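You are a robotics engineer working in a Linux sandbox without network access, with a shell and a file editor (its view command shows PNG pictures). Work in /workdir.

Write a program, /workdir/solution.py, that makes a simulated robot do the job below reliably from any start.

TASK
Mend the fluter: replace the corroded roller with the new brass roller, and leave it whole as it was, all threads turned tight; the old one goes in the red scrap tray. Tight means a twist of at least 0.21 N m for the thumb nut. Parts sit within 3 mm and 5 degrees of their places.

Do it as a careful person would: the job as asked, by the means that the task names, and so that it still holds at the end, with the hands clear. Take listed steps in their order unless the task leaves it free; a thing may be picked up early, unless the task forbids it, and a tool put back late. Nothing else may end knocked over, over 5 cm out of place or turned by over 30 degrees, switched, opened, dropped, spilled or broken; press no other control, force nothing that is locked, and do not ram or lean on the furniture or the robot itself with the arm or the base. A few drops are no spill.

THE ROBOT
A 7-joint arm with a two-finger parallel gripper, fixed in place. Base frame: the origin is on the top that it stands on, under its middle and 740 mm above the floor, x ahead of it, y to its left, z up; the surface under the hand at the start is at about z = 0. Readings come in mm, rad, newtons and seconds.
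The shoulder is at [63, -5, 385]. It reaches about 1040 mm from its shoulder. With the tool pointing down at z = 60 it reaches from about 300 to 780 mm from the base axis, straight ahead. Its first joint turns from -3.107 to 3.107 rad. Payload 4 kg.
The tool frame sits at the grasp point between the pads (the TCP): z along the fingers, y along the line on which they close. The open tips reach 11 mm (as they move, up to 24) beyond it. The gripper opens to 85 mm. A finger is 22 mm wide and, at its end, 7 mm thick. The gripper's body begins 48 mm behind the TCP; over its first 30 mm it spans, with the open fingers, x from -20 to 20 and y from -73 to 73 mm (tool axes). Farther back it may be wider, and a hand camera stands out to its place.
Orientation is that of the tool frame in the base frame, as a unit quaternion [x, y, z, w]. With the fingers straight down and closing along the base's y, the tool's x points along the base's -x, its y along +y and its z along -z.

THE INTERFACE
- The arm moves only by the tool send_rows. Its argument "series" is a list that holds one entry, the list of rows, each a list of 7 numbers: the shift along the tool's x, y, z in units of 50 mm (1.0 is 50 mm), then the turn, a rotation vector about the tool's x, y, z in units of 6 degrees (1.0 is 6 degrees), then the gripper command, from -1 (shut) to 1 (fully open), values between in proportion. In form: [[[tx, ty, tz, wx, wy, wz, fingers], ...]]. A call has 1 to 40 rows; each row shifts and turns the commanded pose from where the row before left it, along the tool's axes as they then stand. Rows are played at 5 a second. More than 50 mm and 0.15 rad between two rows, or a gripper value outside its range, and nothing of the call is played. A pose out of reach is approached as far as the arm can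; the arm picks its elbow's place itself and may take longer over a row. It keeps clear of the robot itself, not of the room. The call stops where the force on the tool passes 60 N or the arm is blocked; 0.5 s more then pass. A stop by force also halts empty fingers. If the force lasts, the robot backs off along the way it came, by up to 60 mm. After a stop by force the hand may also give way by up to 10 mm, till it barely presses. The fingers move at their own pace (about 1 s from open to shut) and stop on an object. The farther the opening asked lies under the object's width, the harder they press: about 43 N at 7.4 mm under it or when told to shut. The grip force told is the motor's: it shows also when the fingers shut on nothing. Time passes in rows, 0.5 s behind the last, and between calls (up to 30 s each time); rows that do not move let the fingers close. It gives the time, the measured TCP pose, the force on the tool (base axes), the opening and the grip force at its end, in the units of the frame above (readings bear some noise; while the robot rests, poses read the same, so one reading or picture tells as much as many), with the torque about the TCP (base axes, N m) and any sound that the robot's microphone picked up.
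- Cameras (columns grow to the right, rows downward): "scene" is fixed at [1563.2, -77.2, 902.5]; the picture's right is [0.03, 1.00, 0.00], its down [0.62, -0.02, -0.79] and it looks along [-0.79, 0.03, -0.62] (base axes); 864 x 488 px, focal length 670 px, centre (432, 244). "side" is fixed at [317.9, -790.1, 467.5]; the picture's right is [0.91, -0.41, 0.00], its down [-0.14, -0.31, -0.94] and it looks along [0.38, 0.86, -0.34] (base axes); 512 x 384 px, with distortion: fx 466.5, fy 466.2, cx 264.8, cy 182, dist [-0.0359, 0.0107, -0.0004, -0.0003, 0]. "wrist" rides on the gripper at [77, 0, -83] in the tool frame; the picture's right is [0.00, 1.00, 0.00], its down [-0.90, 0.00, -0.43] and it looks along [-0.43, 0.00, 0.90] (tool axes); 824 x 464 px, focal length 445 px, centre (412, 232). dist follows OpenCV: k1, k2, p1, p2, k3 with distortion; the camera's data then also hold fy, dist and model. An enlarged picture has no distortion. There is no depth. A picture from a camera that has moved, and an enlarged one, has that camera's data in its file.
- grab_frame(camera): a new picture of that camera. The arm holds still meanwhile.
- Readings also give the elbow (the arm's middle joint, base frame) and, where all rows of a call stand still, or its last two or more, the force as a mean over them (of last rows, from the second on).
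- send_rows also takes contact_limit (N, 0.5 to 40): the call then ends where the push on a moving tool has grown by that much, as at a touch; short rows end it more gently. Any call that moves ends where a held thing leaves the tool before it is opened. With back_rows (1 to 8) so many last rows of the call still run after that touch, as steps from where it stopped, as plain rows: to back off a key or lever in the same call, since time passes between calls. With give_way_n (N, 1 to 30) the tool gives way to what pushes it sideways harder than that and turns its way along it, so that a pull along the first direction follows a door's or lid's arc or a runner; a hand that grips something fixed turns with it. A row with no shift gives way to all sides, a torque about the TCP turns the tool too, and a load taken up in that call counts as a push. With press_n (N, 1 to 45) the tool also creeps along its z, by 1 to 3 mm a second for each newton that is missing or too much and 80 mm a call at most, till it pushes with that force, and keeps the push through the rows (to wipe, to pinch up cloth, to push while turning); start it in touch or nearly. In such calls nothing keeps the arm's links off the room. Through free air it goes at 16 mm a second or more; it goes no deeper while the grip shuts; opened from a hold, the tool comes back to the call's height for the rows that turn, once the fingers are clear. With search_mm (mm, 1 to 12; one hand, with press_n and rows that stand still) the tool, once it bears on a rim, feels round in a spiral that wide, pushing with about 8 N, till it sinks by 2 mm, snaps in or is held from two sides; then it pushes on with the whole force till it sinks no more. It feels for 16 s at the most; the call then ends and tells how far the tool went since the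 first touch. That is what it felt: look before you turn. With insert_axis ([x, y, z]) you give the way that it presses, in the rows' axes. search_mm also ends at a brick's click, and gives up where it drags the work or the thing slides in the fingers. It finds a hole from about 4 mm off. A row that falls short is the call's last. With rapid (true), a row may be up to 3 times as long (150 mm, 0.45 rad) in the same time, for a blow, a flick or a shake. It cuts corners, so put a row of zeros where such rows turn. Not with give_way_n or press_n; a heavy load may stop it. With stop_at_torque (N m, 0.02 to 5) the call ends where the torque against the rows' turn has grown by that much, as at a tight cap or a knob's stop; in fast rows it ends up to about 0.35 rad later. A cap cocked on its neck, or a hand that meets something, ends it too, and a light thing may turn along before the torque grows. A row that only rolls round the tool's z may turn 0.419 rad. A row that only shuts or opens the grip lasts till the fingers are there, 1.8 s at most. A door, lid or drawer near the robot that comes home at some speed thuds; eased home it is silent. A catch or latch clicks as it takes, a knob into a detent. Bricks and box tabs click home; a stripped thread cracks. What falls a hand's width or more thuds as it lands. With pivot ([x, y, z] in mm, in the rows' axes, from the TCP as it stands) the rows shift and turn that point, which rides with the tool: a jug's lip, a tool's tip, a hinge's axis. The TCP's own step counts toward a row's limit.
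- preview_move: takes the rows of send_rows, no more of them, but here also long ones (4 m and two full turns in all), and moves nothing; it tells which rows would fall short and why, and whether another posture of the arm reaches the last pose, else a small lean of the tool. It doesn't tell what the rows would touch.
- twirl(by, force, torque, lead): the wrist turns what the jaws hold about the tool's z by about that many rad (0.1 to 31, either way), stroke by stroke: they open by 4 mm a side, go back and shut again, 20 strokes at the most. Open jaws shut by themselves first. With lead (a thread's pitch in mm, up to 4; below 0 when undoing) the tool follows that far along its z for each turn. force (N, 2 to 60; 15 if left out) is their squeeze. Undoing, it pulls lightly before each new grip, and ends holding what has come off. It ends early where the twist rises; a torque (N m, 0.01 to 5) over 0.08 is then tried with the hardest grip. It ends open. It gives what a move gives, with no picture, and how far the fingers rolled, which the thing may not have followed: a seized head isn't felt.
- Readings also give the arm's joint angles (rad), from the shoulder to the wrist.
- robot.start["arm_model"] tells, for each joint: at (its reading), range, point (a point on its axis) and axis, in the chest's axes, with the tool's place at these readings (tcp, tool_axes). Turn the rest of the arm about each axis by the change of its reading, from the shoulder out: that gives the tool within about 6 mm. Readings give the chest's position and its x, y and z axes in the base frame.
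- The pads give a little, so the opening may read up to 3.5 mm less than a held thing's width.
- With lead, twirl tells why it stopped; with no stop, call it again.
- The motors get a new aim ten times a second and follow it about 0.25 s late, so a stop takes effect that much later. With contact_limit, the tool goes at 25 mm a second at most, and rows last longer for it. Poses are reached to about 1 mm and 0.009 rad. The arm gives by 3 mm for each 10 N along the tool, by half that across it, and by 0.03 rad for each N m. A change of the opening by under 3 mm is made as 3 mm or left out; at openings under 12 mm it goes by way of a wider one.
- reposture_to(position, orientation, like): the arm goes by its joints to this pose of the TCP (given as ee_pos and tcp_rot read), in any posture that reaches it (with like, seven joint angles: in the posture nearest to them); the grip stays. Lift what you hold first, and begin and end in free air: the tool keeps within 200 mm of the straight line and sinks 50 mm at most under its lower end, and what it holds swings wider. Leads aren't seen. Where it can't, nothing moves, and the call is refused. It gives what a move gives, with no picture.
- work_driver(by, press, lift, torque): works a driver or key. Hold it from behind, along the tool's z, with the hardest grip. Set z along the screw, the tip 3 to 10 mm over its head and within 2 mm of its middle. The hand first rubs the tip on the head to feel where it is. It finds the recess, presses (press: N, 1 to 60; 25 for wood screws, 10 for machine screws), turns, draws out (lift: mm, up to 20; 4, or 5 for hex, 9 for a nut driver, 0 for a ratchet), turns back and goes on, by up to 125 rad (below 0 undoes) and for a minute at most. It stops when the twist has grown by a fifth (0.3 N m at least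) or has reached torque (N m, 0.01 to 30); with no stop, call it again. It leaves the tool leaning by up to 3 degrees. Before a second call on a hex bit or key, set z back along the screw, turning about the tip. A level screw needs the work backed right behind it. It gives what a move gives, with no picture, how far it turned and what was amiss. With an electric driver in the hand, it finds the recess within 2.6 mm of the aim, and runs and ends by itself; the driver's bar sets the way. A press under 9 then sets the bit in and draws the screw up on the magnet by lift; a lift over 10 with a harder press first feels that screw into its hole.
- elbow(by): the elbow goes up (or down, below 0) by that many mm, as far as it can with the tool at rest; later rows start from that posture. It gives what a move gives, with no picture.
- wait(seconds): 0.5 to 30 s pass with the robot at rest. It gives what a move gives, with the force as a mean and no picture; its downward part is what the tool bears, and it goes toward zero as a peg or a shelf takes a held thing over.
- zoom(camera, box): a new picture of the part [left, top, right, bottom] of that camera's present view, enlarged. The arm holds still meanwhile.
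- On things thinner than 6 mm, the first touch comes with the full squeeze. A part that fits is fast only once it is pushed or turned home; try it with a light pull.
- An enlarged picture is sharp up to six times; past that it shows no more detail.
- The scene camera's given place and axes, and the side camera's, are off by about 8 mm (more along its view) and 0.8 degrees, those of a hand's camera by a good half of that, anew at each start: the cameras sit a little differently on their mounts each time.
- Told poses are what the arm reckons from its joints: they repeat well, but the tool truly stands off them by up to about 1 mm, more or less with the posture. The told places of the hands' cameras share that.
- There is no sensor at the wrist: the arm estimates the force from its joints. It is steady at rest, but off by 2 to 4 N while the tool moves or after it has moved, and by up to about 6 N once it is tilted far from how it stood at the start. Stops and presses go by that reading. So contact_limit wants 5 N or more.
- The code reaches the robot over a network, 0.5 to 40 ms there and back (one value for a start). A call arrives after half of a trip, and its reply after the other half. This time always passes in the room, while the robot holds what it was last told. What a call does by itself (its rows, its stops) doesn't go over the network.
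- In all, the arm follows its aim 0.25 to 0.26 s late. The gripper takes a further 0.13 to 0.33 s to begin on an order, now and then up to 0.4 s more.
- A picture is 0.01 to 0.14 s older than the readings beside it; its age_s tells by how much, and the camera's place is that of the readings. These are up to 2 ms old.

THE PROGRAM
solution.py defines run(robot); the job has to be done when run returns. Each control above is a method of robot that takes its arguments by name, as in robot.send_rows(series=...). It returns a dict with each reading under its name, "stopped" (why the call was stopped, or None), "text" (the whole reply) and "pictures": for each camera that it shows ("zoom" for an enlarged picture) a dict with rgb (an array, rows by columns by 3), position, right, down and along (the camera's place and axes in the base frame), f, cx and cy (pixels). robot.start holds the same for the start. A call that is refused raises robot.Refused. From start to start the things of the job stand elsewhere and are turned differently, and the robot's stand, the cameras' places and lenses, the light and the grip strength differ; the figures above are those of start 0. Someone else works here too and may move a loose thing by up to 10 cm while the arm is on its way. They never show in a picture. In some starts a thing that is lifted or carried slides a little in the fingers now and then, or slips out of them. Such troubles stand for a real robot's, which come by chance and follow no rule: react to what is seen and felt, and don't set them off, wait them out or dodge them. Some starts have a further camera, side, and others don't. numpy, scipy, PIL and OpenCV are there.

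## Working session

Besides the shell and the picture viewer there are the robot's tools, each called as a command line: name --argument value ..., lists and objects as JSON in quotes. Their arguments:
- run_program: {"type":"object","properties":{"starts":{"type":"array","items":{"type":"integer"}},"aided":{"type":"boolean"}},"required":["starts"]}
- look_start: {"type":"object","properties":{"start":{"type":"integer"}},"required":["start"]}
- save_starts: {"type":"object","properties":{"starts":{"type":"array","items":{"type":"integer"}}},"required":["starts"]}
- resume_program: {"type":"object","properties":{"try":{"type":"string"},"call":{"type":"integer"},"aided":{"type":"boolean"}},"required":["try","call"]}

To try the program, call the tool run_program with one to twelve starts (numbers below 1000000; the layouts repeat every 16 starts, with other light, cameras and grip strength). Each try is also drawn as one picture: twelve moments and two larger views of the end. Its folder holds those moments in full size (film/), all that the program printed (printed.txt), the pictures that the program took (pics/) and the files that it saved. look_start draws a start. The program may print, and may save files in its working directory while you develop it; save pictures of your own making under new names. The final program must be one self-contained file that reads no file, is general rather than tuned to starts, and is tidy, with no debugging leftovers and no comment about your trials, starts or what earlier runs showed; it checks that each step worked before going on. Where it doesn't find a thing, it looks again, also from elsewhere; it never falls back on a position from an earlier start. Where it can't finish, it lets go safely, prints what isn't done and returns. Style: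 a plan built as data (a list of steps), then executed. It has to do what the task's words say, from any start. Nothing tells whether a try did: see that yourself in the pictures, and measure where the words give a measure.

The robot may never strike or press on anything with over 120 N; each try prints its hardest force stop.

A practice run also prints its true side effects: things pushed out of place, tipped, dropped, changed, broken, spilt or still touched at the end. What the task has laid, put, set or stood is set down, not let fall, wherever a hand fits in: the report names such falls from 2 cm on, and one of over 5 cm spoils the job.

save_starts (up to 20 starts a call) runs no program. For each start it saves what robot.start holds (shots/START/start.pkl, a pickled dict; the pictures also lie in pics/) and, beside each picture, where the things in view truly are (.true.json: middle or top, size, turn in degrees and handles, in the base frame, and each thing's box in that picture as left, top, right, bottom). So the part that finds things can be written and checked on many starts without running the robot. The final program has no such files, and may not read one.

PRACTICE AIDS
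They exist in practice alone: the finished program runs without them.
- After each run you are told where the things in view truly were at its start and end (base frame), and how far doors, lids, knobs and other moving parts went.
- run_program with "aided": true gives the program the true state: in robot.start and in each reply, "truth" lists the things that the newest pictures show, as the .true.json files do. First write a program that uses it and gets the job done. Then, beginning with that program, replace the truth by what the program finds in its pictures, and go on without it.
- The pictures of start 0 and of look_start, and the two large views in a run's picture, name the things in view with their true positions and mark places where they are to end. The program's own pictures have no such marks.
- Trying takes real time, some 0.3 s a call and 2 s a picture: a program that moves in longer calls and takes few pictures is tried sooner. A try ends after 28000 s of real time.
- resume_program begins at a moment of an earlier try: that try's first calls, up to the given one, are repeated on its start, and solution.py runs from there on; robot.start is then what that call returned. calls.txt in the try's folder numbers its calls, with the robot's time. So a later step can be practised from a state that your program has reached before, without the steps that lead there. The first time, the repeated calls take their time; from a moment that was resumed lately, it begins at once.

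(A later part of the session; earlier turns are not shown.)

```bash
cd /workdir/dev; cat p4_bench.py
```

```text
# ----------------------------------------------------------------------------------------------
# The bench: what stands where, as far as the cameras have shown it
# ----------------------------------------------------------------------------------------------

CLEARLY_SEEN = 0.68
BARELY_SEEN = 0.5
RELEASE = 7.0
TOPPLED, QUARTER = 0.9, np.pi / 2

# How far a fit may move a thing along and about its axes.
SEATED, LEVEL, TILTED = (3, 3, 0.2, 0.002, 0.002, 0.05), (3, 3, 3, 0.002, 0.002, 0.05), (3, 3, 3, 0.1, 0.1, 0.05)


def is_red(red, green, blue):
    return (red > 1.35 * green) & (blue > 0.8 * green)


def is_brass(red, green, blue):
    return (red > green) & (blue < 0.55 * green)


def is_brass_or_glare(red, green, blue):
    return (red > 0.95 * green) & (green > 0.58 * red) & ((blue < 0.7 * green) | (blue > 200))


def is_verdigris(red, green, blue):
    return green > 1.05 * red


def grips(below, shifts=(0,), lifts=(0,), pitches=(0,)):
    """Poses of the tool on a part whose origin lies so far under it, each with how much it is second best."""
    return [(pose(shift) @ pitched(pitch) @ hand_at(0, 0, below + lift, yaw),
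             0.1 * abs(shift) + 0.4 * abs(lift) + 5 * abs(pitch))
            for shift in shifts for lift in lifts for pitch in pitches for yaw in (0, np.pi)]


def lying(height, roll=0.0, pitch=0.0):
    return grid(z=height, roll=roll, pitch=pitch)[0]


# width: between the fingers; twins: turns that leave the shape as it is; slopes: by how much its x may rise
# more or less; attitudes: how it may lie on a flat top or lean on the frame, and the yaws to be told apart.
Kind = namedtuple("Kind", "solids width grips twins slopes attitudes")
HALF_TURN, FULL_TURN = np.radians(np.arange(0, 180, 5)), np.radians(np.arange(0, 360, 5))
NUT_BELOW, NUT_HEIGHT, NUT_RIM = 12.0, 14.0, 9.0
NUT = Kind(nut_solids(), 29.4, grips(NUT_BELOW, span(5, 5), (0, 4), span(0.35, 0.35)), grid(yaw=HALF_TURN[::2]), [0],
           [(lying(NUT_HEIGHT), [0]), (lying(0, np.pi), [0]), (lying(14.6, np.pi / 2), FULL_TURN[::3])])
YOKE = Kind(yoke_solids(), 54, grips(8, span(32, 16), (0, 4, 7), span(0.4, 0.4)), grid(), span(0.36, 0.06),
            [(lying(21.5), HALF_TURN), (lying(20.6, 0.49), FULL_TURN), (lying(0, np.pi), HALF_TURN),
             (lying(55, pitch=0.75), FULL_TURN), (lying(27, 1.3), FULL_TURN)])
ROLLER = Kind(roller_solids(), 25.4, grips(13, span(24, 12), (0, 5), span(0.4, 0.4)), grid(roll=span(0.4, 0.1)),
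              span(0.36, 0.06), [(lying(13), HALF_TURN), (lying(48, pitch=0.75), FULL_TURN)])
KNOB_ROLLER = ROLLER._replace(solids=roller_solids(knob=True), attitudes=[
    (lying(15), FULL_TURN), (lying(70, pitch=0.75), FULL_TURN), (lying(48, pitch=-0.75), FULL_TURN)])
TRAY = Kind(tray_solids(), None, [], [], [0], [])

# on: the thing that it belongs to; hover: the height over it at which a part is clear of its rim;
# slack: how far a part may lie from its middle in each direction.
Seat = namedtuple("Seat", "on place hover slack")
YOKE_TOP, NUT_TIGHT, NUT_FREE = 99.0, 113.0, 121.0
SEATS = {
    "knob-side stud": Seat("frame", pose(*STUDS[0], NUT_FREE), 32, (3, 3, 11)),
    "far stud": Seat("frame", pose(*STUDS[1], NUT_FREE), 32, (3, 3, 11)),
    "top of the frame": Seat("frame", pose(0, 0, YOKE_TOP), 34, (3, 3, 3.5)),
    "upper bearings": Seat("frame", pose(0, 0, 72), 45, (3.5, 3, 3.5)),
    "lower bearings": Seat("frame", pose(0, 0, 46), 65, (3.5, 3, 3.5)),
    "scrap tray": Seat("tray", pose(0, 0, 17), 35, (28, 32, 6)),
    "bars": Seat("board", pose(*BARS, 34.5), 25, (20, 12, 5)),
    "spare's cradle": Seat("board", pose(*CRADLES["new"], 33), 28, (9, 4, 4)),
    "left cradle": Seat("board", pose(*CRADLES["left"], 33), 28, (9, 4, 4)),
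    "right cradle": Seat("board", pose(*CRADLES["right"], 33), 28, (9, 4, 4)),
    "knob-side mat": Seat("board", pose(45, 105, MAT + NUT_HEIGHT), 20, (30, 30, 5)),
    "far mat": Seat("board", pose(-45, 105, MAT + NUT_HEIGHT), 20, (30, 30, 5)),
}

# Each part's kind; its seats, from the one at the start to the one where it is laid aside; and which of its
# solids has a telling colour.
PARTS = {
    "knob-side nut": (NUT, ("knob-side stud", "knob-side mat"), (0, is_brass_or_glare)),
    "far nut": (NUT, ("far stud", "far mat"), (0, is_brass_or_glare)),
    "yoke": (YOKE, ("top of the frame", "bars"), None),
    "top roller": (KNOB_ROLLER, ("upper bearings", "left cradle"), (-1, is_red)),
    "corroded roller": (ROLLER, ("lower bearings", "right cradle"), (0, is_verdigris)),
    "brass roller": (ROLLER, ("spare's cradle", "lower bearings", "spare's cradle"), (0, is_brass)),
}

Grasp = namedtuple("Grasp", "cost clash hand in_hand opening")


class Part(Body):
    """A loose thing. It is missed when it has proved not to be at its pose."""

    def __init__(self, name, kind, seats, tint):
        super().__init__(name, kind.solids)
        self.kind, self.seats, self.tint, self.points = kind, seats, tint, self.skin()
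        self.seat, self.rest = seats[0], seats[-1]
        self.missed = self.hemmed_in = False


class Bench:
    def __init__(self, robot, arm):
        self.robot, self.arm = robot, arm
        self.board, self.frame = Body("board", board_solids()), Body("frame", frame_solids())
        self.tray = Part("tray", TRAY, (None,), (0, is_red))
        self.parts = [Part(name, *data) for name, data in PARTS.items()]
        self.bodies = [self.board, self.frame, self.tray] + self.parts
        self.named = {body.name: body for body in self.bodies}
        self.mounts, self.mount_error = [], np.eye(4)
        self.lay_out(np.eye(4))

    def lay_out(self, board):
        """Assumes everything in its seat on a board at that pose."""
        self.board.pose = self.frame.pose = board
        self.tray.pose, self.tray.missed = board @ pose(170, -105, MAT), True
        for part in self.parts:
            part.pose = raised(self.seat_pose(part.seat), (NUT_TIGHT - NUT_FREE) * (part.kind is NUT))

    def seat_pose(self, seat):
        return self.named[SEATS[seat].on].pose @ SEATS[seat].place

    def sits(self, part, seat):
        """Whether the part, as last seen, lies in the seat."""
        ends = [(0, 0, 0)] if part.kind is NUT else [(-45, 0, 0), (45, 0, 0)]
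        seen = carry(inverse(self.seat_pose(seat)) @ part.pose, ends)
        if part.kind is not KNOB_ROLLER:
            seen = seen[np.argsort(seen[:, 0])]
        return not part.held and tilt_of(part.pose) < 0.17 and (np.abs(seen - ends) < SEATS[seat].slack).all()

    def whole(self):
        """The board with the fluter on it as one body."""
        whole = joined("whole", [self.board, self.frame]
                       + [part for part in self.parts if part.seat and SEATS[part.seat].on == "frame"])
        whole.pose = self.board.pose
        return whole

    def known(self):
        return [body for body in self.bodies if not getattr(body, "missed", False)]

    def look(self):
        """A picture of the hand's camera, taken once the arm has come to rest."""
        self.arm.rest()
        picture = self.robot.grab_frame(camera="wrist")["pictures"]["wrist"]
        self.mounts.append(change_from(np.eye(4), inverse(self.arm.pose) @ told_camera(picture)))
        view = View(picture, nudged(np.eye(4), np.median(self.mounts, axis=0)), self.arm.width)
        view.camera = view.told @ self.mount_error
        return view

    # The board and the hand's camera

    def board_guesses(self, camera):
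        """Poses of the board that a fixed camera suggests, the likeliest first."""
        view = View(self.robot.grab_frame(camera=camera)["pictures"][camera])
        spots = spots_round(self.arm.shoulder * (1, 1, 0), 900, 10)
        spots = spots[view.inside(view.project(spots + (0, 0, 75)))]
        red, green, blue = view.colours(view.project(spots + (0, 0, 75))[None])[0].T
        spots = spots[(green > 1.15 * red + 3) & (green > 0.95 * blue)]
        mat, whole = Body("mat", [block(0, 0, 0, MAT, *MAT_SIZE)]), self.whole()
        guesses = []
        for found in sightings(view, mat, spots, np.radians(np.arange(0, 180, 2)), 14, 4):
            for turn in (0, np.pi):
                whole.pose = found @ flat(0, 0, 0, turn) @ pose(0, -MAT_MIDDLE)
                fit([view], {whole: (whole.pose, (30, 30, 15, 0.02, 0.02, 0.1))}, [], (12, 8, 5, 3, 2))
                guesses.append((view.support(whole, []), flat(*whole.pose[:2, 3], 0, yaw_of(whole.pose))))
        return [guess for _, guess in sorted(guesses, key=lambda guess: -guess[0])]

    def survey(self, guess):
        """Measures the board near the guess, and with it how the hand's camera sits on its mount."""
        self.lay_out(guess)
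        whole = self.whole()
        self.arm.travel(guess @ hand_at(0, -90, 340, -np.pi / 2), 340)
        view = self.look()
        locate(view, view.fingers, [], (12, 12, 12, 0, 0, 0), (5, 5, 5, 0.003, 0.003, 0.003))
        mount = inverse(view.tool) @ view.told
        self.mount_error = self.mount_error @ inverse(mount) @ inverse(view.fingers.pose) @ mount
        view.camera, view.fingers.pose = view.told @ self.mount_error, np.eye(4)
        if locate(view, whole, [], (60, 60, 0, 0, 0, 0.08), (10, 10, 3, 0.005, 0.005, 0.03), 4) < 0.6:
            return False
        whole.pose = flat(*whole.pose[:2, 3], 0, yaw_of(whole.pose))
        views = [view]
        along = 0.0 if abs(self.arm.wrist_turn(whole.pose)) < np.pi / 2 else np.pi
        for station, opening in ((hand_at(0, 0, 220, -np.pi / 2), FULL_OPENING), (hand_at(0, 0, 200, along), 44)):
            self.arm.opening = opening
            self.arm.move(whole.pose @ station)
            views.append(self.look())
        self.mount_error = fit(views, {whole: (whole.pose, (5, 5, 0.1, 1e-4, 1e-4, 0.02))}, [],
                               (10, 7, 5, 3, 2.5, 2), self.mount_error, fingers=True)
        if np.mean([view.support(whole, []) for view in views]) < CLEARLY_SEEN:
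            return False
        self.lay_out(flat(*whole.pose[:2, 3], 0, yaw_of(whole.pose)))
        self.spot(self.tray, views[1::-1])
        return True

    # Loose things

    def follow_frame(self, view):
        """The frame has a little play between its stops, and takes what sits in it along."""
        before = self.frame.pose
        if len(view.outline(self.frame, self.known())[0]) > 60:
            fit([view], {self.frame: (before, (0.4, 0.4, 0.05, 3e-4, 3e-4, 0.004))}, self.known(), (4, 2.5, 2))
        for part in self.parts:
            if not part.held and part.seat and SEATS[part.seat].on == "frame":
                part.pose = self.frame.pose @ inverse(before) @ part.pose

    def evidence(self, thing, view):
        """How well the view shows the thing's edges at its pose, halved where the colour is not the thing's."""
        others = [body for body in self.known() if body is not thing]
        support = view.support(thing, others)
        if thing.tint is None:
            return support
        solid, has_colour = thing.solids[thing.tint[0]], thing.tint[1]
        points = carry(thing.pose, solid.core())
        points = points[view.unhidden(points, others)]
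        if len(points) < 30:
            return support
        share = has_colour(*view.colours(view.project(points)[None])[0].T).mean()
        return support * np.interp(share, (0.03, 0.12), (0.5, 1))

    def settle(self, thing, view):
        """Fits a thing that lies near its pose. Returns the evidence for it."""
        if tilt_of(thing.pose) > TOPPLED:
            fit([view], {thing: (thing.pose, (1, 1, 1, 0.03, 0.03, 0.03))}, self.known())
        else:
            locate(view, thing, self.known(), (10, 10, 0, 0, 0, 0.0 if thing.kind is NUT else 0.1), SEATED)
        return self.evidence(thing, view)

    def overlaps(self, thing):
        """Whether the thing's pose is taken by another part."""
        return any(length(other.pose[:3, 3] - thing.pose[:3, 3]) < 14 for other in self.parts
                   if other is not thing and not other.held and not other.missed)

    def guesses(self, thing, views):
        """Poses of a thing that may lie anywhere in the last view: on the table, on the frame or in between."""
        middle = np.append(carry(views[-1].tool, (-50, 0, 0))[:2], MAT)
        spots = spots_round(middle, 330 if thing is self.tray else 200, 5)
        if thing is self.tray:
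            spots = spots[is_red(*views[-1].colours(views[-1].project(spots + (0, 0, 13))[None])[0].T)]
            return sightings(views[-1], thing, spots, HALF_TURN, 5, 6)
        x, y, _ = carry(inverse(self.board.pose), spots).T
        by_frame = spots[(np.abs(x) < 140) & (np.abs(y) < 90)]
        over_frame = spots[(np.abs(x) < 110) & (np.abs(y) < 55)]
        anywhere = np.vstack([spots[y < 215], over_frame + (0, 0, 40), over_frame + (0, 0, 80)])
        return [triangulate(views, thing, sighting, np.arange(0, 110, 3) + lie[2, 3] - sighting[2, 3], thing.kind.slopes)
                for lie, yaws in thing.kind.attitudes
                for sighting in sightings(views[-1], thing, by_frame if lie[2, 3] > 25 else anywhere, yaws, 5, 8, lie)]

    def weigh(self, thing, views, guess, spread):
        """Fits the thing to the views from the guess. Returns the evidence, in full only from two views."""
        thing.pose = guess
        fit(views, {thing: (guess, spread)}, self.known())
        exposures = np.array([view.exposure(thing, self.known()) for view in views])
        evidence = exposures @ [self.evidence(thing, view) for view in views] / max(exposures.sum(), 1.3)
        return evidence * (not self.overlaps(thing)), thing.pose

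    def fallen_poses(self, part, views):
        """Poses of a part that may lie any way up, with the evidence for each."""
        before, others = part.pose, [body for body in self.known() if body is not part]
        relief = Relief(self.board.pose, [body for body in others if not body.held], carry(self.board.pose, (0, 300, 0)))
        novel = [view.beside(others) for view in views]
        results = [self.weigh_fallen(part, views, relief, guess) for guess in self.guesses(part, novel) + [before]]
        scores, places = map(np.array, zip(*results))
        for place in peaks(places, scores, np.zeros((1, 3)), 15, 3):
            if part.kind is NUT:
                middle = pose(z=-NUT_HEIGHT / 2)
                turns = [np.eye(4), FINGERS_DOWN, *grid(roll=np.pi / 2, yaw=FULL_TURN[::3]),
                         *grid(roll=(0.5, 1.0, 2.1, 2.6), yaw=FULL_TURN[::6])]
                starts = pose(*(place @ middle)[:3, 3]) @ turns @ inverse(middle)
            else:
                starts = place @ grid(roll=span(0.3, 0.3) if part.kind is YOKE else 0, pitch=span(0.24, 0.12),
                                      yaw=span(0.08, 0.08))
            results += [self.weigh_fallen(part, views, relief, guess)
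                        for guess in best_shifted(novel, part, others, starts, 4)]
        return results

    def weigh_fallen(self, part, views, relief, guess):
        """The same for a part that may lie tilted, though lying level is the likelier."""
        evidence, found = self.weigh(part, views, guess, TILTED)
        results = [(evidence - 0.04, found)]
        if evidence > BARELY_SEEN and abs(found[2, 2]) > 0.95:
            level = flat(*found[:3, 3], yaw_of(found)) @ (FINGERS_DOWN if found[2, 2] < 0 else np.eye(4))
            results.append(self.weigh(part, views, level, LEVEL))
        return max(((evidence - self.unlikeliness(part, relief, found), found) for evidence, found in results),
                   key=lambda result: result[0])

    def unlikeliness(self, part, relief, place):
        """A part neither hangs in the air nor sinks into other things; this also tells which way up a nut lies."""
        depths, points = relief.depths(part.points, place), carry(place, part.points)
        sunk = np.median(depths[points[:, 2] < points[:, 2].min() + 1]) * (part.kind is NUT)
        others, core = [body for body in self.known() if body is not part], carry(place, part.solids[0].core())
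        inside = sum(np.any([body.contains(some, margin) for body in others], axis=0).mean()
                     for some, margin in ((points, -3.5), (core, -1.0)))
        return 0.04 * (np.clip(-depths.max() - 2, 0, 6) + np.clip(sunk - 1.5, 0, 4)) + inside

    def spot(self, thing, views):
        """Searches the views for a thing that is not where it was. Returns the evidence for the likeliest pose."""
        before = thing.pose
        if thing is self.tray:
            results, places = [], self.guesses(thing, views) + [before]
        else:
            results, places = self.fallen_poses(thing, views), map(self.seat_pose, thing.seats)
        results += [self.weigh(thing, views, place, SEATED) for place in places]
        evidence, found = max(results, key=lambda result: result[0])
        if thing.kind is not KNOB_ROLLER and found[:3, 0] @ before[:3, 0] < 0:
            found = found @ flat(0, 0, 0, np.pi)
        thing.missed = evidence < BARELY_SEEN
        thing.pose = before if thing.missed else found
        return evidence

    def lookouts(self, thing):
        """Poses from which the thing's surroundings are seen from several sides, and then the whole board."""
        for along, across, yaw in ((-70, -70, -np.pi / 2), (70, -70, -np.pi / 2), (0, 0, 0), (0, 0, np.pi)):
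            x, y, _ = carry(inverse(self.board.pose), thing.pose[:3, 3])
            yield self.board.pose @ hand_at(x + along, min(y + across, 110), 260, yaw)
        for x in (300, 150, 0, -150, -300):
            yield self.board.pose @ hand_at(x, -90, 300, -np.pi / 2)

    def measure_held(self, part, view):
        """Fits the part in the fingers, where it may have slid. Returns the support."""
        view, expected = view.halved(), part.pose
        fit([view], {part: (expected, (0.6, 0.3, 0.3, 0.003, 0.005, 0.003))}, [], (3, 2.5, 2))
        best, found = view.support(part, []), part.pose
        for reach, step in (((9, 0, 9, 0, 0.25, 0), 1.5), ((30, 0, 18, 0, 0.7, 0), 2.0)):
            support = locate(view, part, [], reach, (2, 0.5, 2, 0.003, 0.04, 0.003), step)
            if support > best + 0.12:
                best, found = support, part.pose
            part.pose = found
            if best > CLEARLY_SEEN:
                break
        return best

    # Room for the hand

    def relief(self, part):
        """The relief of everything but the part."""
        points = carry(self.board.pose if part.held else part.pose, part.points)
        others = [body for body in self.known() if body is not part and not body.held]
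        return Relief(self.board.pose, others, points[np.argmax(points @ self.board.pose[:3, 1])])

    def awkwardness(self, relief, hand, openings):
        """What speaks against having the hand there, and how deep it would be in other things."""
        clash = max(relief.depths(hand_undersides(opening), hand).max() for opening in openings)
        return 3 * max(clash + 1, 0) + self.arm.strain(hand) + 4 * length(hand[:2, 2]), clash

    def rate(self, relief, hand, in_hand, width, penalty=0.0):
        """The grasp with the hand there; the fingers open less where there is little room."""
        choices = []
        for room, tightness in ((14, 0), (7, 2)):
            cost, clash = self.awkwardness(relief, hand, (width, width + room))
            choices.append(Grasp(cost + penalty + tightness, clash, hand, in_hand, width + room))
            if clash < -1:
                break
        return min(choices, key=lambda choice: choice.cost)

    def grasp(self, part, place, relief):
        """The best way to take the part at that place; a nut on its stud is gripped only squarely."""
        on_stud = part.kind is NUT and part.seat is not None and SEATS[part.seat].on == "frame"
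        return min((self.rate(relief, twin @ grip, inverse(grip), part.kind.width, penalty)
                    for twin in place @ part.kind.twins for grip, penalty in part.kind.grips
                    if not (on_stud and penalty)), key=lambda choice: choice.cost)

    def release(self, part, seat):
        """The tool's pose that brings the held part into the seat."""
        shifts = grid(span(10, 10), span(10, 5), yaw=(0, np.pi)) if SEATS[seat].on == "tray" else grid()
        relief, openings = self.relief(part), (part.kind.width, part.kind.width + RELEASE)
        choices = [(self.seat_pose(seat) @ shift @ twin @ inverse(part.pose), 0.05 * length(shift[:3, 3]) - shift[0, 0])
                   for shift in shifts for twin in part.kind.twins]
        return min(choices, key=lambda choice: self.awkwardness(relief, choice[0], openings)[0] + choice[1])[0]

    def way_out(self, part):
        """The level direction in which the part is best drawn clear of what hems it in."""
        relief, choices = self.relief(part), []
        for heading in yaw_of(part.pose) + np.arange(8) * np.pi / 4:
            way = np.array([np.cos(heading), np.sin(heading), 0])
            scrape = 0.0
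            for distance in (13, 26, 39):
                place = pose(*distance * way) @ part.pose
                scrape = max(scrape, *(relief.depths(part.points, pose(*-back * way) @ place).max() for back in (0, 6)))
                choices.append((self.grasp(part, place, relief).cost + 5 * scrape + 0.1 * distance, way))
        return min(choices, key=lambda choice: choice[0])[1]

    def turnover(self, nut):
        """A grasp and a release that bring a toppled nut a quarter turn nearer to upright, or first into the open."""
        relief, tilt = self.relief(nut), tilt_of(nut.pose)
        quarters, points = round(tilt / QUARTER), carry(nut.pose, nut.points)
        foot = np.append(points[:, :2].mean(axis=0), points[:, 2].min())
        if not (nut.hemmed_in or relief.crowds(foot, 25) or abs(tilt - quarters * QUARTER) > 0.3):
            grasp, release = self.transfer(nut, quarters - 1, relief)
            if grasp.clash < 0:
                return grasp, release
        return self.transfer(nut, quarters, relief)

    def transfer(self, nut, quarters, relief):
        """A grasp and a release that leave the nut in the open, so many quarter turns from upright."""
        tilt, left, width, middle = tilt_of(nut.pose), quarters * QUARTER, NUT.width, pose(z=-NUT_RIM / 2)
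        height = MAT + (NUT_HEIGHT - NUT_RIM / 2, width / 2, NUT_RIM / 2)[quarters]
        headings = yaw_of(self.board.pose) + FULL_TURN[::3] if tilt > 2.9 else [np.arctan2(*nut.pose[1::-1, 2])]
        starts = [flat(*(nut.pose @ middle)[:3, 3], heading) @ pitched(tilt) for heading in headings]
        ends = []
        for end in self.board.pose @ grid(span(90, 45), 105, height, 0, left, FULL_TURN[::6]):
            again = [raised(end @ pitched(-max(left - QUARTER / 2, 0)) @ hand_at(0, 0, 17, yaw), 10)
                     for yaw in (0, np.pi)]
            ends.append((end, 50 * relief.crowds((*end[:2, 3], MAT), 30)
                         + min(self.awkwardness(relief, hand, [width])[0] for hand in again)))
        leans = [lean for lean in span(0.34, 0.17) if abs(lean) + abs(tilt - left) / 2 < 1]
        choices = []
        for lean, yaw, aside, depth in product(leans, (0, np.pi), span(7.5, 3.75), (2.5, 4.5)):
            grip = pitched(lean - (tilt + left) / 2) @ hand_at(0, 0, tip_reach(width) - depth, yaw) @ pose(aside)
            takes = [self.rate(relief, start @ grip, inverse(middle @ grip), width) for start in starts]
            puts = [(self.awkwardness(relief, end @ grip, [width])[0] + later, end @ grip) for end, later in ends]
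            grasp, (cost, release) = min(takes, key=lambda take: take.cost), min(puts, key=lambda put: put[0])
            choices.append((grasp.cost + cost + 0.15 * abs(aside) - 0.3 * depth, grasp, release))
        return min(choices, key=lambda choice: choice[0])[1:]
```

```bash
cd /workdir/dev; cat p5_job.py
```

```text
# ----------------------------------------------------------------------------------------------
# The steps
# ----------------------------------------------------------------------------------------------

THREAD_PITCH = 1.25
STROKE = 5.0
STROKE_RISE = THREAD_PITCH * STROKE / (2 * np.pi)
TIGHTENING_TORQUE = 0.33
NUT_OPENING = 42.0
HOVER = 60.0
ATTEMPTS = 12


class Job:
    """Each step starts from what it finds, so that it can be tried again after a mishap."""

    def __init__(self, robot):
        self.robot = robot
        self.arm = Arm(robot)
        self.bench = Bench(robot, self.arm)

    @property
    def held(self):
        return next((part for part in self.bench.parts if part.held), None)

    # Finding

    def grasp(self, part):
        return self.bench.grasp(part, part.pose, self.bench.relief(part))

    def inspect(self, thing):
        """Looks at the thing from close above its pose. Returns how well it shows there."""
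        if thing is self.bench.tray:
            along = 0.0 if abs(wrap(yaw_of(self.arm.aim) - yaw_of(thing.pose))) < np.pi / 2 else np.pi
            beside = self.bench.board.pose[:3, 1] * 95
            self.arm.travel(pose(*beside) @ thing.pose @ hand_at(0, 0, 175, along) @ pose(30))
        elif tilt_of(thing.pose) > TOPPLED:
            self.arm.opening = FULL_OPENING
            self.arm.travel(hand_at(*thing.pose[:2, 3], TRAVEL_HEIGHT, self.arm.bearing(thing.pose)))
        else:
            grasp = self.grasp(thing)
            self.arm.opening = grasp.opening
            self.arm.travel(raised(grasp.hand @ pose(z=-HOVER), max(grasp.clash - 20, 0)))
        view, before = self.bench.look(), thing.pose
        self.bench.follow_frame(view)
        evidence = self.bench.settle(thing, view)
        if evidence < BARELY_SEEN:
            thing.pose = before
        return evidence

    def search(self, thing):
        """Looks for the thing from one lookout after another, till two views agree. Returns the evidence."""
        if self.held is None:
            self.arm.opening = FULL_OPENING
        views, evidence = [], 0.0
        for lookout in self.bench.lookouts(thing):
            self.arm.travel(self.arm.unwrung(self.arm.within_reach(lookout)))
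            views.append(self.bench.look())
            if len(views) > 1:
                evidence = self.bench.spot(thing, views[-4:])
            if evidence > CLEARLY_SEEN:
                break
        return evidence

    def find(self, thing):
        """Measures the thing's pose, searching where it is not at its last one."""
        if thing.missed or self.inspect(thing) < CLEARLY_SEEN:
            sighted = self.search(thing)
            if thing.missed or sighted + self.inspect(thing) < CLEARLY_SEEN + BARELY_SEEN + 0.05:
                thing.missed = True
                raise Trouble("the %s is not to be seen" % thing.name)
        if thing.seat and not self.bench.sits(thing, thing.seat):
            thing.seat = None

    # Taking

    def draw_clear(self, part):
        """Rolls or slides the part a little away from what hems it in, with the shut finger tips on its top."""
        way, relief = self.bench.way_out(part), self.bench.relief(part)
        rolling = way - part.pose[:3, 0] * (way @ part.pose[:3, 0]) if part.kind.slopes is ROLLER.slopes else 0 * way
        top = carry(part.pose, part.solids[0].centre) + (0, 0, part.solids[0].half[2] + tip_reach(0)) - 5 * rolling
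        start = min((hand_at(*top, np.arctan2(way[1], way[0]) + turn) for turn in (0, np.pi)),
                    key=lambda hand: self.bench.awkwardness(relief, hand, [0])[0])
        self.arm.opening = 0.0
        self.arm.travel(raised(start, 45))
        self.arm.feel(raised(start, -8), 3.0, limit=5.0)
        self.arm.play(self.arm.line(pose(*13 * (way + rolling) * (1, 1, 0)) @ self.arm.aim, 3.0), False, press_n=7.0)
        self.arm.adopt(self.arm.reading)
        self.arm.move(raised(self.arm.aim, 20), 5.0)
        part.pose, part.hemmed_in = pose(*13 * way) @ part.pose, False

    def reach_for(self, part, grasp):
        """Brings the open fingers round the part."""
        self.arm.opening = grasp.opening
        self.arm.travel(grasp.hand @ pose(z=-APPROACH))
        if self.arm.feel(grasp.hand, 4.0, free=True) and self.arm.pose[2, 3] > grasp.hand[2, 3] + 2.5:
            part.missed = part.hemmed_in = True
            self.arm.fail(grasp.hand, "the fingers met something on their way to the %s" % part.name)

    def close_on(self, part, opening=0.0):
        self.arm.grip(opening)
        if not self.is_gripped(part):
            part.missed = True
            raise Trouble("the %s is not between the fingers" % part.name)

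    def is_gripped(self, part):
        return abs(self.arm.width - part.kind.width) < 3 and self.arm.reading["gripper_force"] > 8

    def check_grip(self, part):
        if not self.is_gripped(part):
            raise Trouble("the %s slipped out of the fingers" % part.name)

    def lift(self, part, grasp):
        """Draws the gripped part out of its seat, gently at first."""
        part.held, part.hemmed_in, part.pose = True, False, grasp.in_hand
        self.arm.move(raised(self.arm.aim, 20), 4.0, free=False)
        self.arm.rise(max(self.arm.aim[2, 3] + 12, TRAVEL_HEIGHT), 12.0)
        self.check_grip(part)

    def pick_up(self, part, grasp):
        self.reach_for(part, grasp)
        self.close_on(part)
        self.lift(part, grasp)

    def turn_over(self, nut, grasp, release):
        self.pick_up(nut, grasp)
        self.arm.travel(raised(release, 20))
        self.arm.feel(raised(release, -3), 1.5, limit=5.0)
        self.let_go(nut, None)

    def take(self, part):
        """Picks the part up; one that has fallen badly is first drawn clear or turned upright."""
        draws = 0
        for _ in range(8):
            if part.kind is YOKE and part.pose[2, 2] < -0.5:
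                part.missed = True
                raise Trouble("the yoke lies upside down")
            toppled = part.kind is NUT and tilt_of(part.pose) > TOPPLED
            grasp, release = self.bench.turnover(part) if toppled else (self.grasp(part), None)
            if part.seat is None and (grasp.clash > 0.5 or part.hemmed_in and not toppled) and draws < 3:
                draws += 1
                self.draw_clear(part)
            elif toppled:
                self.turn_over(part, grasp, release)
            else:
                return self.pick_up(part, grasp)
            self.find(part)
        raise Trouble("the fingers do not get round the %s" % part.name)

    # Putting

    def lower(self, part, seat):
        """Lowers the held part into the seat. Returns whether it went all the way down."""
        hover = SEATS[seat].hover
        if SEATS[seat].on == "tray":
            self.find(self.bench.tray)
        self.arm.travel(raised(self.bench.release(part, seat), hover))
        view = self.bench.look()
        self.check_grip(part)
        if self.bench.measure_held(part, view) < BARELY_SEEN and seat != part.rest:
            raise Trouble("the %s lies askew in the fingers" % part.name)
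        if SEATS[seat].on == "frame":
            self.bench.follow_frame(view)
        goal = self.bench.release(part, seat)
        tolerance = 2.3 if part.kind is NUT else 4.0
        self.arm.descend(raised(goal, hover - 5))
        for x, y in ((0, 0), (1.2, 0), (-1.2, 0), (0, 1.2), (0, -1.2), (2.4, 0), (-2.4, 0)):
            shifted = goal @ pose(x, y)
            if x or y:
                self.arm.move(raised(shifted, self.arm.aim[2, 3] + 2 - shifted[2, 3]), 2.0, free=False)
            self.arm.feel(raised(shifted, -4), 1.5)
            if self.arm.pose[2, 3] - goal[2, 3] < tolerance:
                return True
        return False

    def let_go(self, part, seat):
        """Opens the fingers and draws them back; with no seat, the part is to be looked for where it was left."""
        self.arm.grip(part.kind.width + RELEASE)
        left = self.arm.pose @ part.pose
        part.held, part.missed, part.seat = False, seat is None, seat
        part.pose = left if seat is None else self.bench.seat_pose(seat)
        part.pose[:2, 3] = left[:2, 3]
        self.arm.move(self.arm.within_reach(self.arm.aim @ pose(z=-30)), 10.0)

    def put(self, part, seat):
        for _ in range(2):
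            if self.lower(part, seat):
                return self.let_go(part, seat)
            self.arm.rise(TRAVEL_HEIGHT, 10.0)
        raise Trouble("the %s does not go into the %s" % (part.name, seat))

    def lay_aside(self, part):
        """Sets the part down at its rest; where it cannot be fitted in there, just as it hangs in the fingers."""
        try:
            if self.lower(part, part.rest):
                return self.let_go(part, part.rest)
        except Trouble:
            self.check_grip(part)
            above = self.arm.aim.copy()
            above[:3, 3] = *self.bench.seat_pose(part.rest)[:2, 3], TRAVEL_HEIGHT
            self.arm.travel(above)
            self.arm.feel(raised(self.arm.aim, -TRAVEL_HEIGHT), 4.0)
        self.let_go(part, None)

    def recover(self):
        """Leaves the hand empty and clear of the work."""
        self.arm.rest()
        part = self.held
        if part is not None and self.is_gripped(part):
            self.lay_aside(part)
        elif part is not None:
            part.held, part.missed, part.pose = False, True, self.arm.pose @ part.pose
        self.arm.grip(min(self.arm.width + RELEASE, FULL_OPENING))
        self.arm.move(self.arm.within_reach(self.arm.aim @ pose(z=-20)), 10.0)
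        self.arm.rise(TRAVEL_HEIGHT, 10.0)

    # Threads

    def wind(self, to):
        """Turns the hand round its axis, so that the wrist has room for a stroke."""
        self.arm.roll(self.arm.wrist_turn() - to)

    def comes_off(self):
        """Tries the gripped nut with a light pull."""
        start, height = self.arm.aim, self.arm.pose[2, 3]
        self.arm.move(raised(start, 3), 1.0, free=False)
        if self.arm.pose[2, 3] - height > 2:
            return True
        self.arm.move(start, 1.5, free=False)
        return False

    def keep_level(self, nut):
        rise = nut.pose[2, 3] + NUT_BELOW - self.arm.aim[2, 3]
        if abs(rise) > 0.7:
            self.arm.move(raised(self.arm.aim, rise), free=False)

    def run_down(self, nut):
        """Turns the nut down in long strokes, till it is near the yoke or binds."""
        turned = True
        while turned and nut.pose[2, 3] > NUT_TIGHT + 1.5:
            self.wind(STROKE / 2)
            self.close_on(nut, NUT.width - 3.4)
            turned = self.arm.roll(STROKE, STROKE_RISE + 0.3, stop_at_torque=0.36)
            nut.pose = raised(nut.pose, -STROKE_RISE)
            self.arm.grip(NUT_OPENING)
            self.keep_level(nut)

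    def twist_home(self):
        """Turns on till the twist rises. Returns whether it has reached the tightening torque."""
        for _ in range(4):
            self.arm.adopt(self.robot.twirl(by=15, force=15, lead=THREAD_PITCH, torque=TIGHTENING_TORQUE))
            stopped, self.arm.opening = self.arm.reading["stopped"], NUT_OPENING
            self.arm.rest()
            if "rose to the torque" in (stopped or ""):
                return True
            if self.arm.pose[2, 3] < NUT_TIGHT + NUT_BELOW - 3:
                break
        return False

    def touch_top(self, nut):
        """The height of the nut's upper face, as the shut finger tips feel it."""
        self.arm.grip(0.0)
        self.arm.feel(raised(self.arm.aim, NUT_TIGHT - 4 + tip_reach(0) - self.arm.aim[2, 3]), 1.5, limit=5.0)
        height = self.arm.pose[2, 3] - tip_reach(0)
        self.arm.move(raised(self.arm.aim, 15), 5.0)
        return height

    # Steps of the plan

    def survey(self):
        self.arm.opening = FULL_OPENING
        self.arm.rise(340)
        for camera in [name for name in ("scene", "side") if name in self.robot.start["pictures"]]:
            if any(self.bench.survey(guess) for guess in self.bench.board_guesses(camera)[:3]):
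                return
        raise Trouble("the fluter is not to be seen")

    def move(self, name, seat):
        part = self.bench.named[name]
        for _ in range(3):
            if not part.held:
                self.find(part)
                if part.seat == seat or (part.hemmed_in and self.bench.sits(part, seat)):
                    part.seat = seat
                    return
                self.take(part)
            self.put(part, seat)
        raise Trouble("the %s does not stay in the %s" % (name, seat))

    def unscrew(self, name):
        nut = self.bench.named[name]
        self.find(nut)
        if nut.seat is None or SEATS[nut.seat].on != "frame":
            return
        grasp = self.grasp(nut)
        self.reach_for(nut, grasp)
        for _ in range(14):
            self.wind(-STROKE / 2)
            self.close_on(nut)
            self.arm.roll(-STROKE, -STROKE_RISE)
            nut.pose = raised(nut.pose, min(STROKE_RISE, NUT_FREE - nut.pose[2, 3]))
            if nut.pose[2, 3] > NUT_FREE - 0.5 and self.comes_off():
                return self.lift(nut, grasp)
            self.arm.grip(NUT_OPENING)
            self.keep_level(nut)
        raise Trouble("the %s does not come off" % name)

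    def tighten(self, name, stud):
        """Screws the nut home; one that does not come tight on the yoke is taken off for a new start."""
        nut = self.bench.named[name]
        if nut.missed or nut.seat != stud:
            self.move(name, stud)
        self.reach_for(nut, self.grasp(nut))
        self.run_down(nut)
        tight = self.twist_home()
        self.arm.move(raised(self.arm.aim, 30), 10.0)
        nut.pose = raised(nut.pose, self.touch_top(nut) - nut.pose[2, 3])
        self.find(nut)
        if nut.seat != stud or not tight or nut.pose[2, 3] > NUT_TIGHT + 2.5:
            self.unscrew(name)
            raise Trouble("the %s does not come tight" % name)

    def confirm(self, name, seat):
        """Looks afresh at the part and at what it lies in, and puts it back if they have come apart."""
        self.find(self.bench.named[SEATS[seat].on])
        self.move(name, seat)

    def withdraw(self):
        self.arm.travel(self.bench.board.pose @ hand_at(0, -90, 340, -np.pi / 2), 340)

    def attempt(self, action, *things):
        """Does one step, recovering from mishaps. Returns None, or what kept it from being done."""
        trouble, self.arm.failed_poses = None, []
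        for _ in range(ATTEMPTS):
            try:
                if trouble is not None:
                    self.recover()
                action(self, *things)
                return None
            except (Trouble, self.robot.Refused) as mishap:
                trouble = mishap
        return trouble


# ----------------------------------------------------------------------------------------------
# The plan
# ----------------------------------------------------------------------------------------------

PLAN = [
    (Job.survey,),
    (Job.unscrew, "knob-side nut"),
    (Job.move, "knob-side nut", "knob-side mat"),
    (Job.unscrew, "far nut"),
    (Job.move, "far nut", "far mat"),
    (Job.move, "yoke", "bars"),
    (Job.move, "top roller", "left cradle"),
    (Job.move, "corroded roller", "scrap tray"),
    (Job.move, "brass roller", "lower bearings"),
    (Job.move, "top roller", "upper bearings"),
    (Job.move, "yoke", "top of the frame"),
    (Job.move, "knob-side nut", "knob-side stud"),
    (Job.tighten, "knob-side nut", "knob-side stud"),
    (Job.move, "far nut", "far stud"),
    (Job.tighten, "far nut", "far stud"),
    (Job.confirm, "corroded roller", "scrap tray"),
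    (Job.withdraw,),
]


def run(robot):
    job = Job(robot)
    for number, step in enumerate(PLAN):
        trouble = job.attempt(*step)
        if trouble is not None:
            job.attempt(Job.recover)
            print("Stopped: %s. Not done:" % trouble)
            for action, *things in PLAN[number:]:
                print("  %s %s" % (action.__name__, ": ".join(things)))
            return
    print("The fluter is mended, and the corroded roller lies in the scrap tray.")
```

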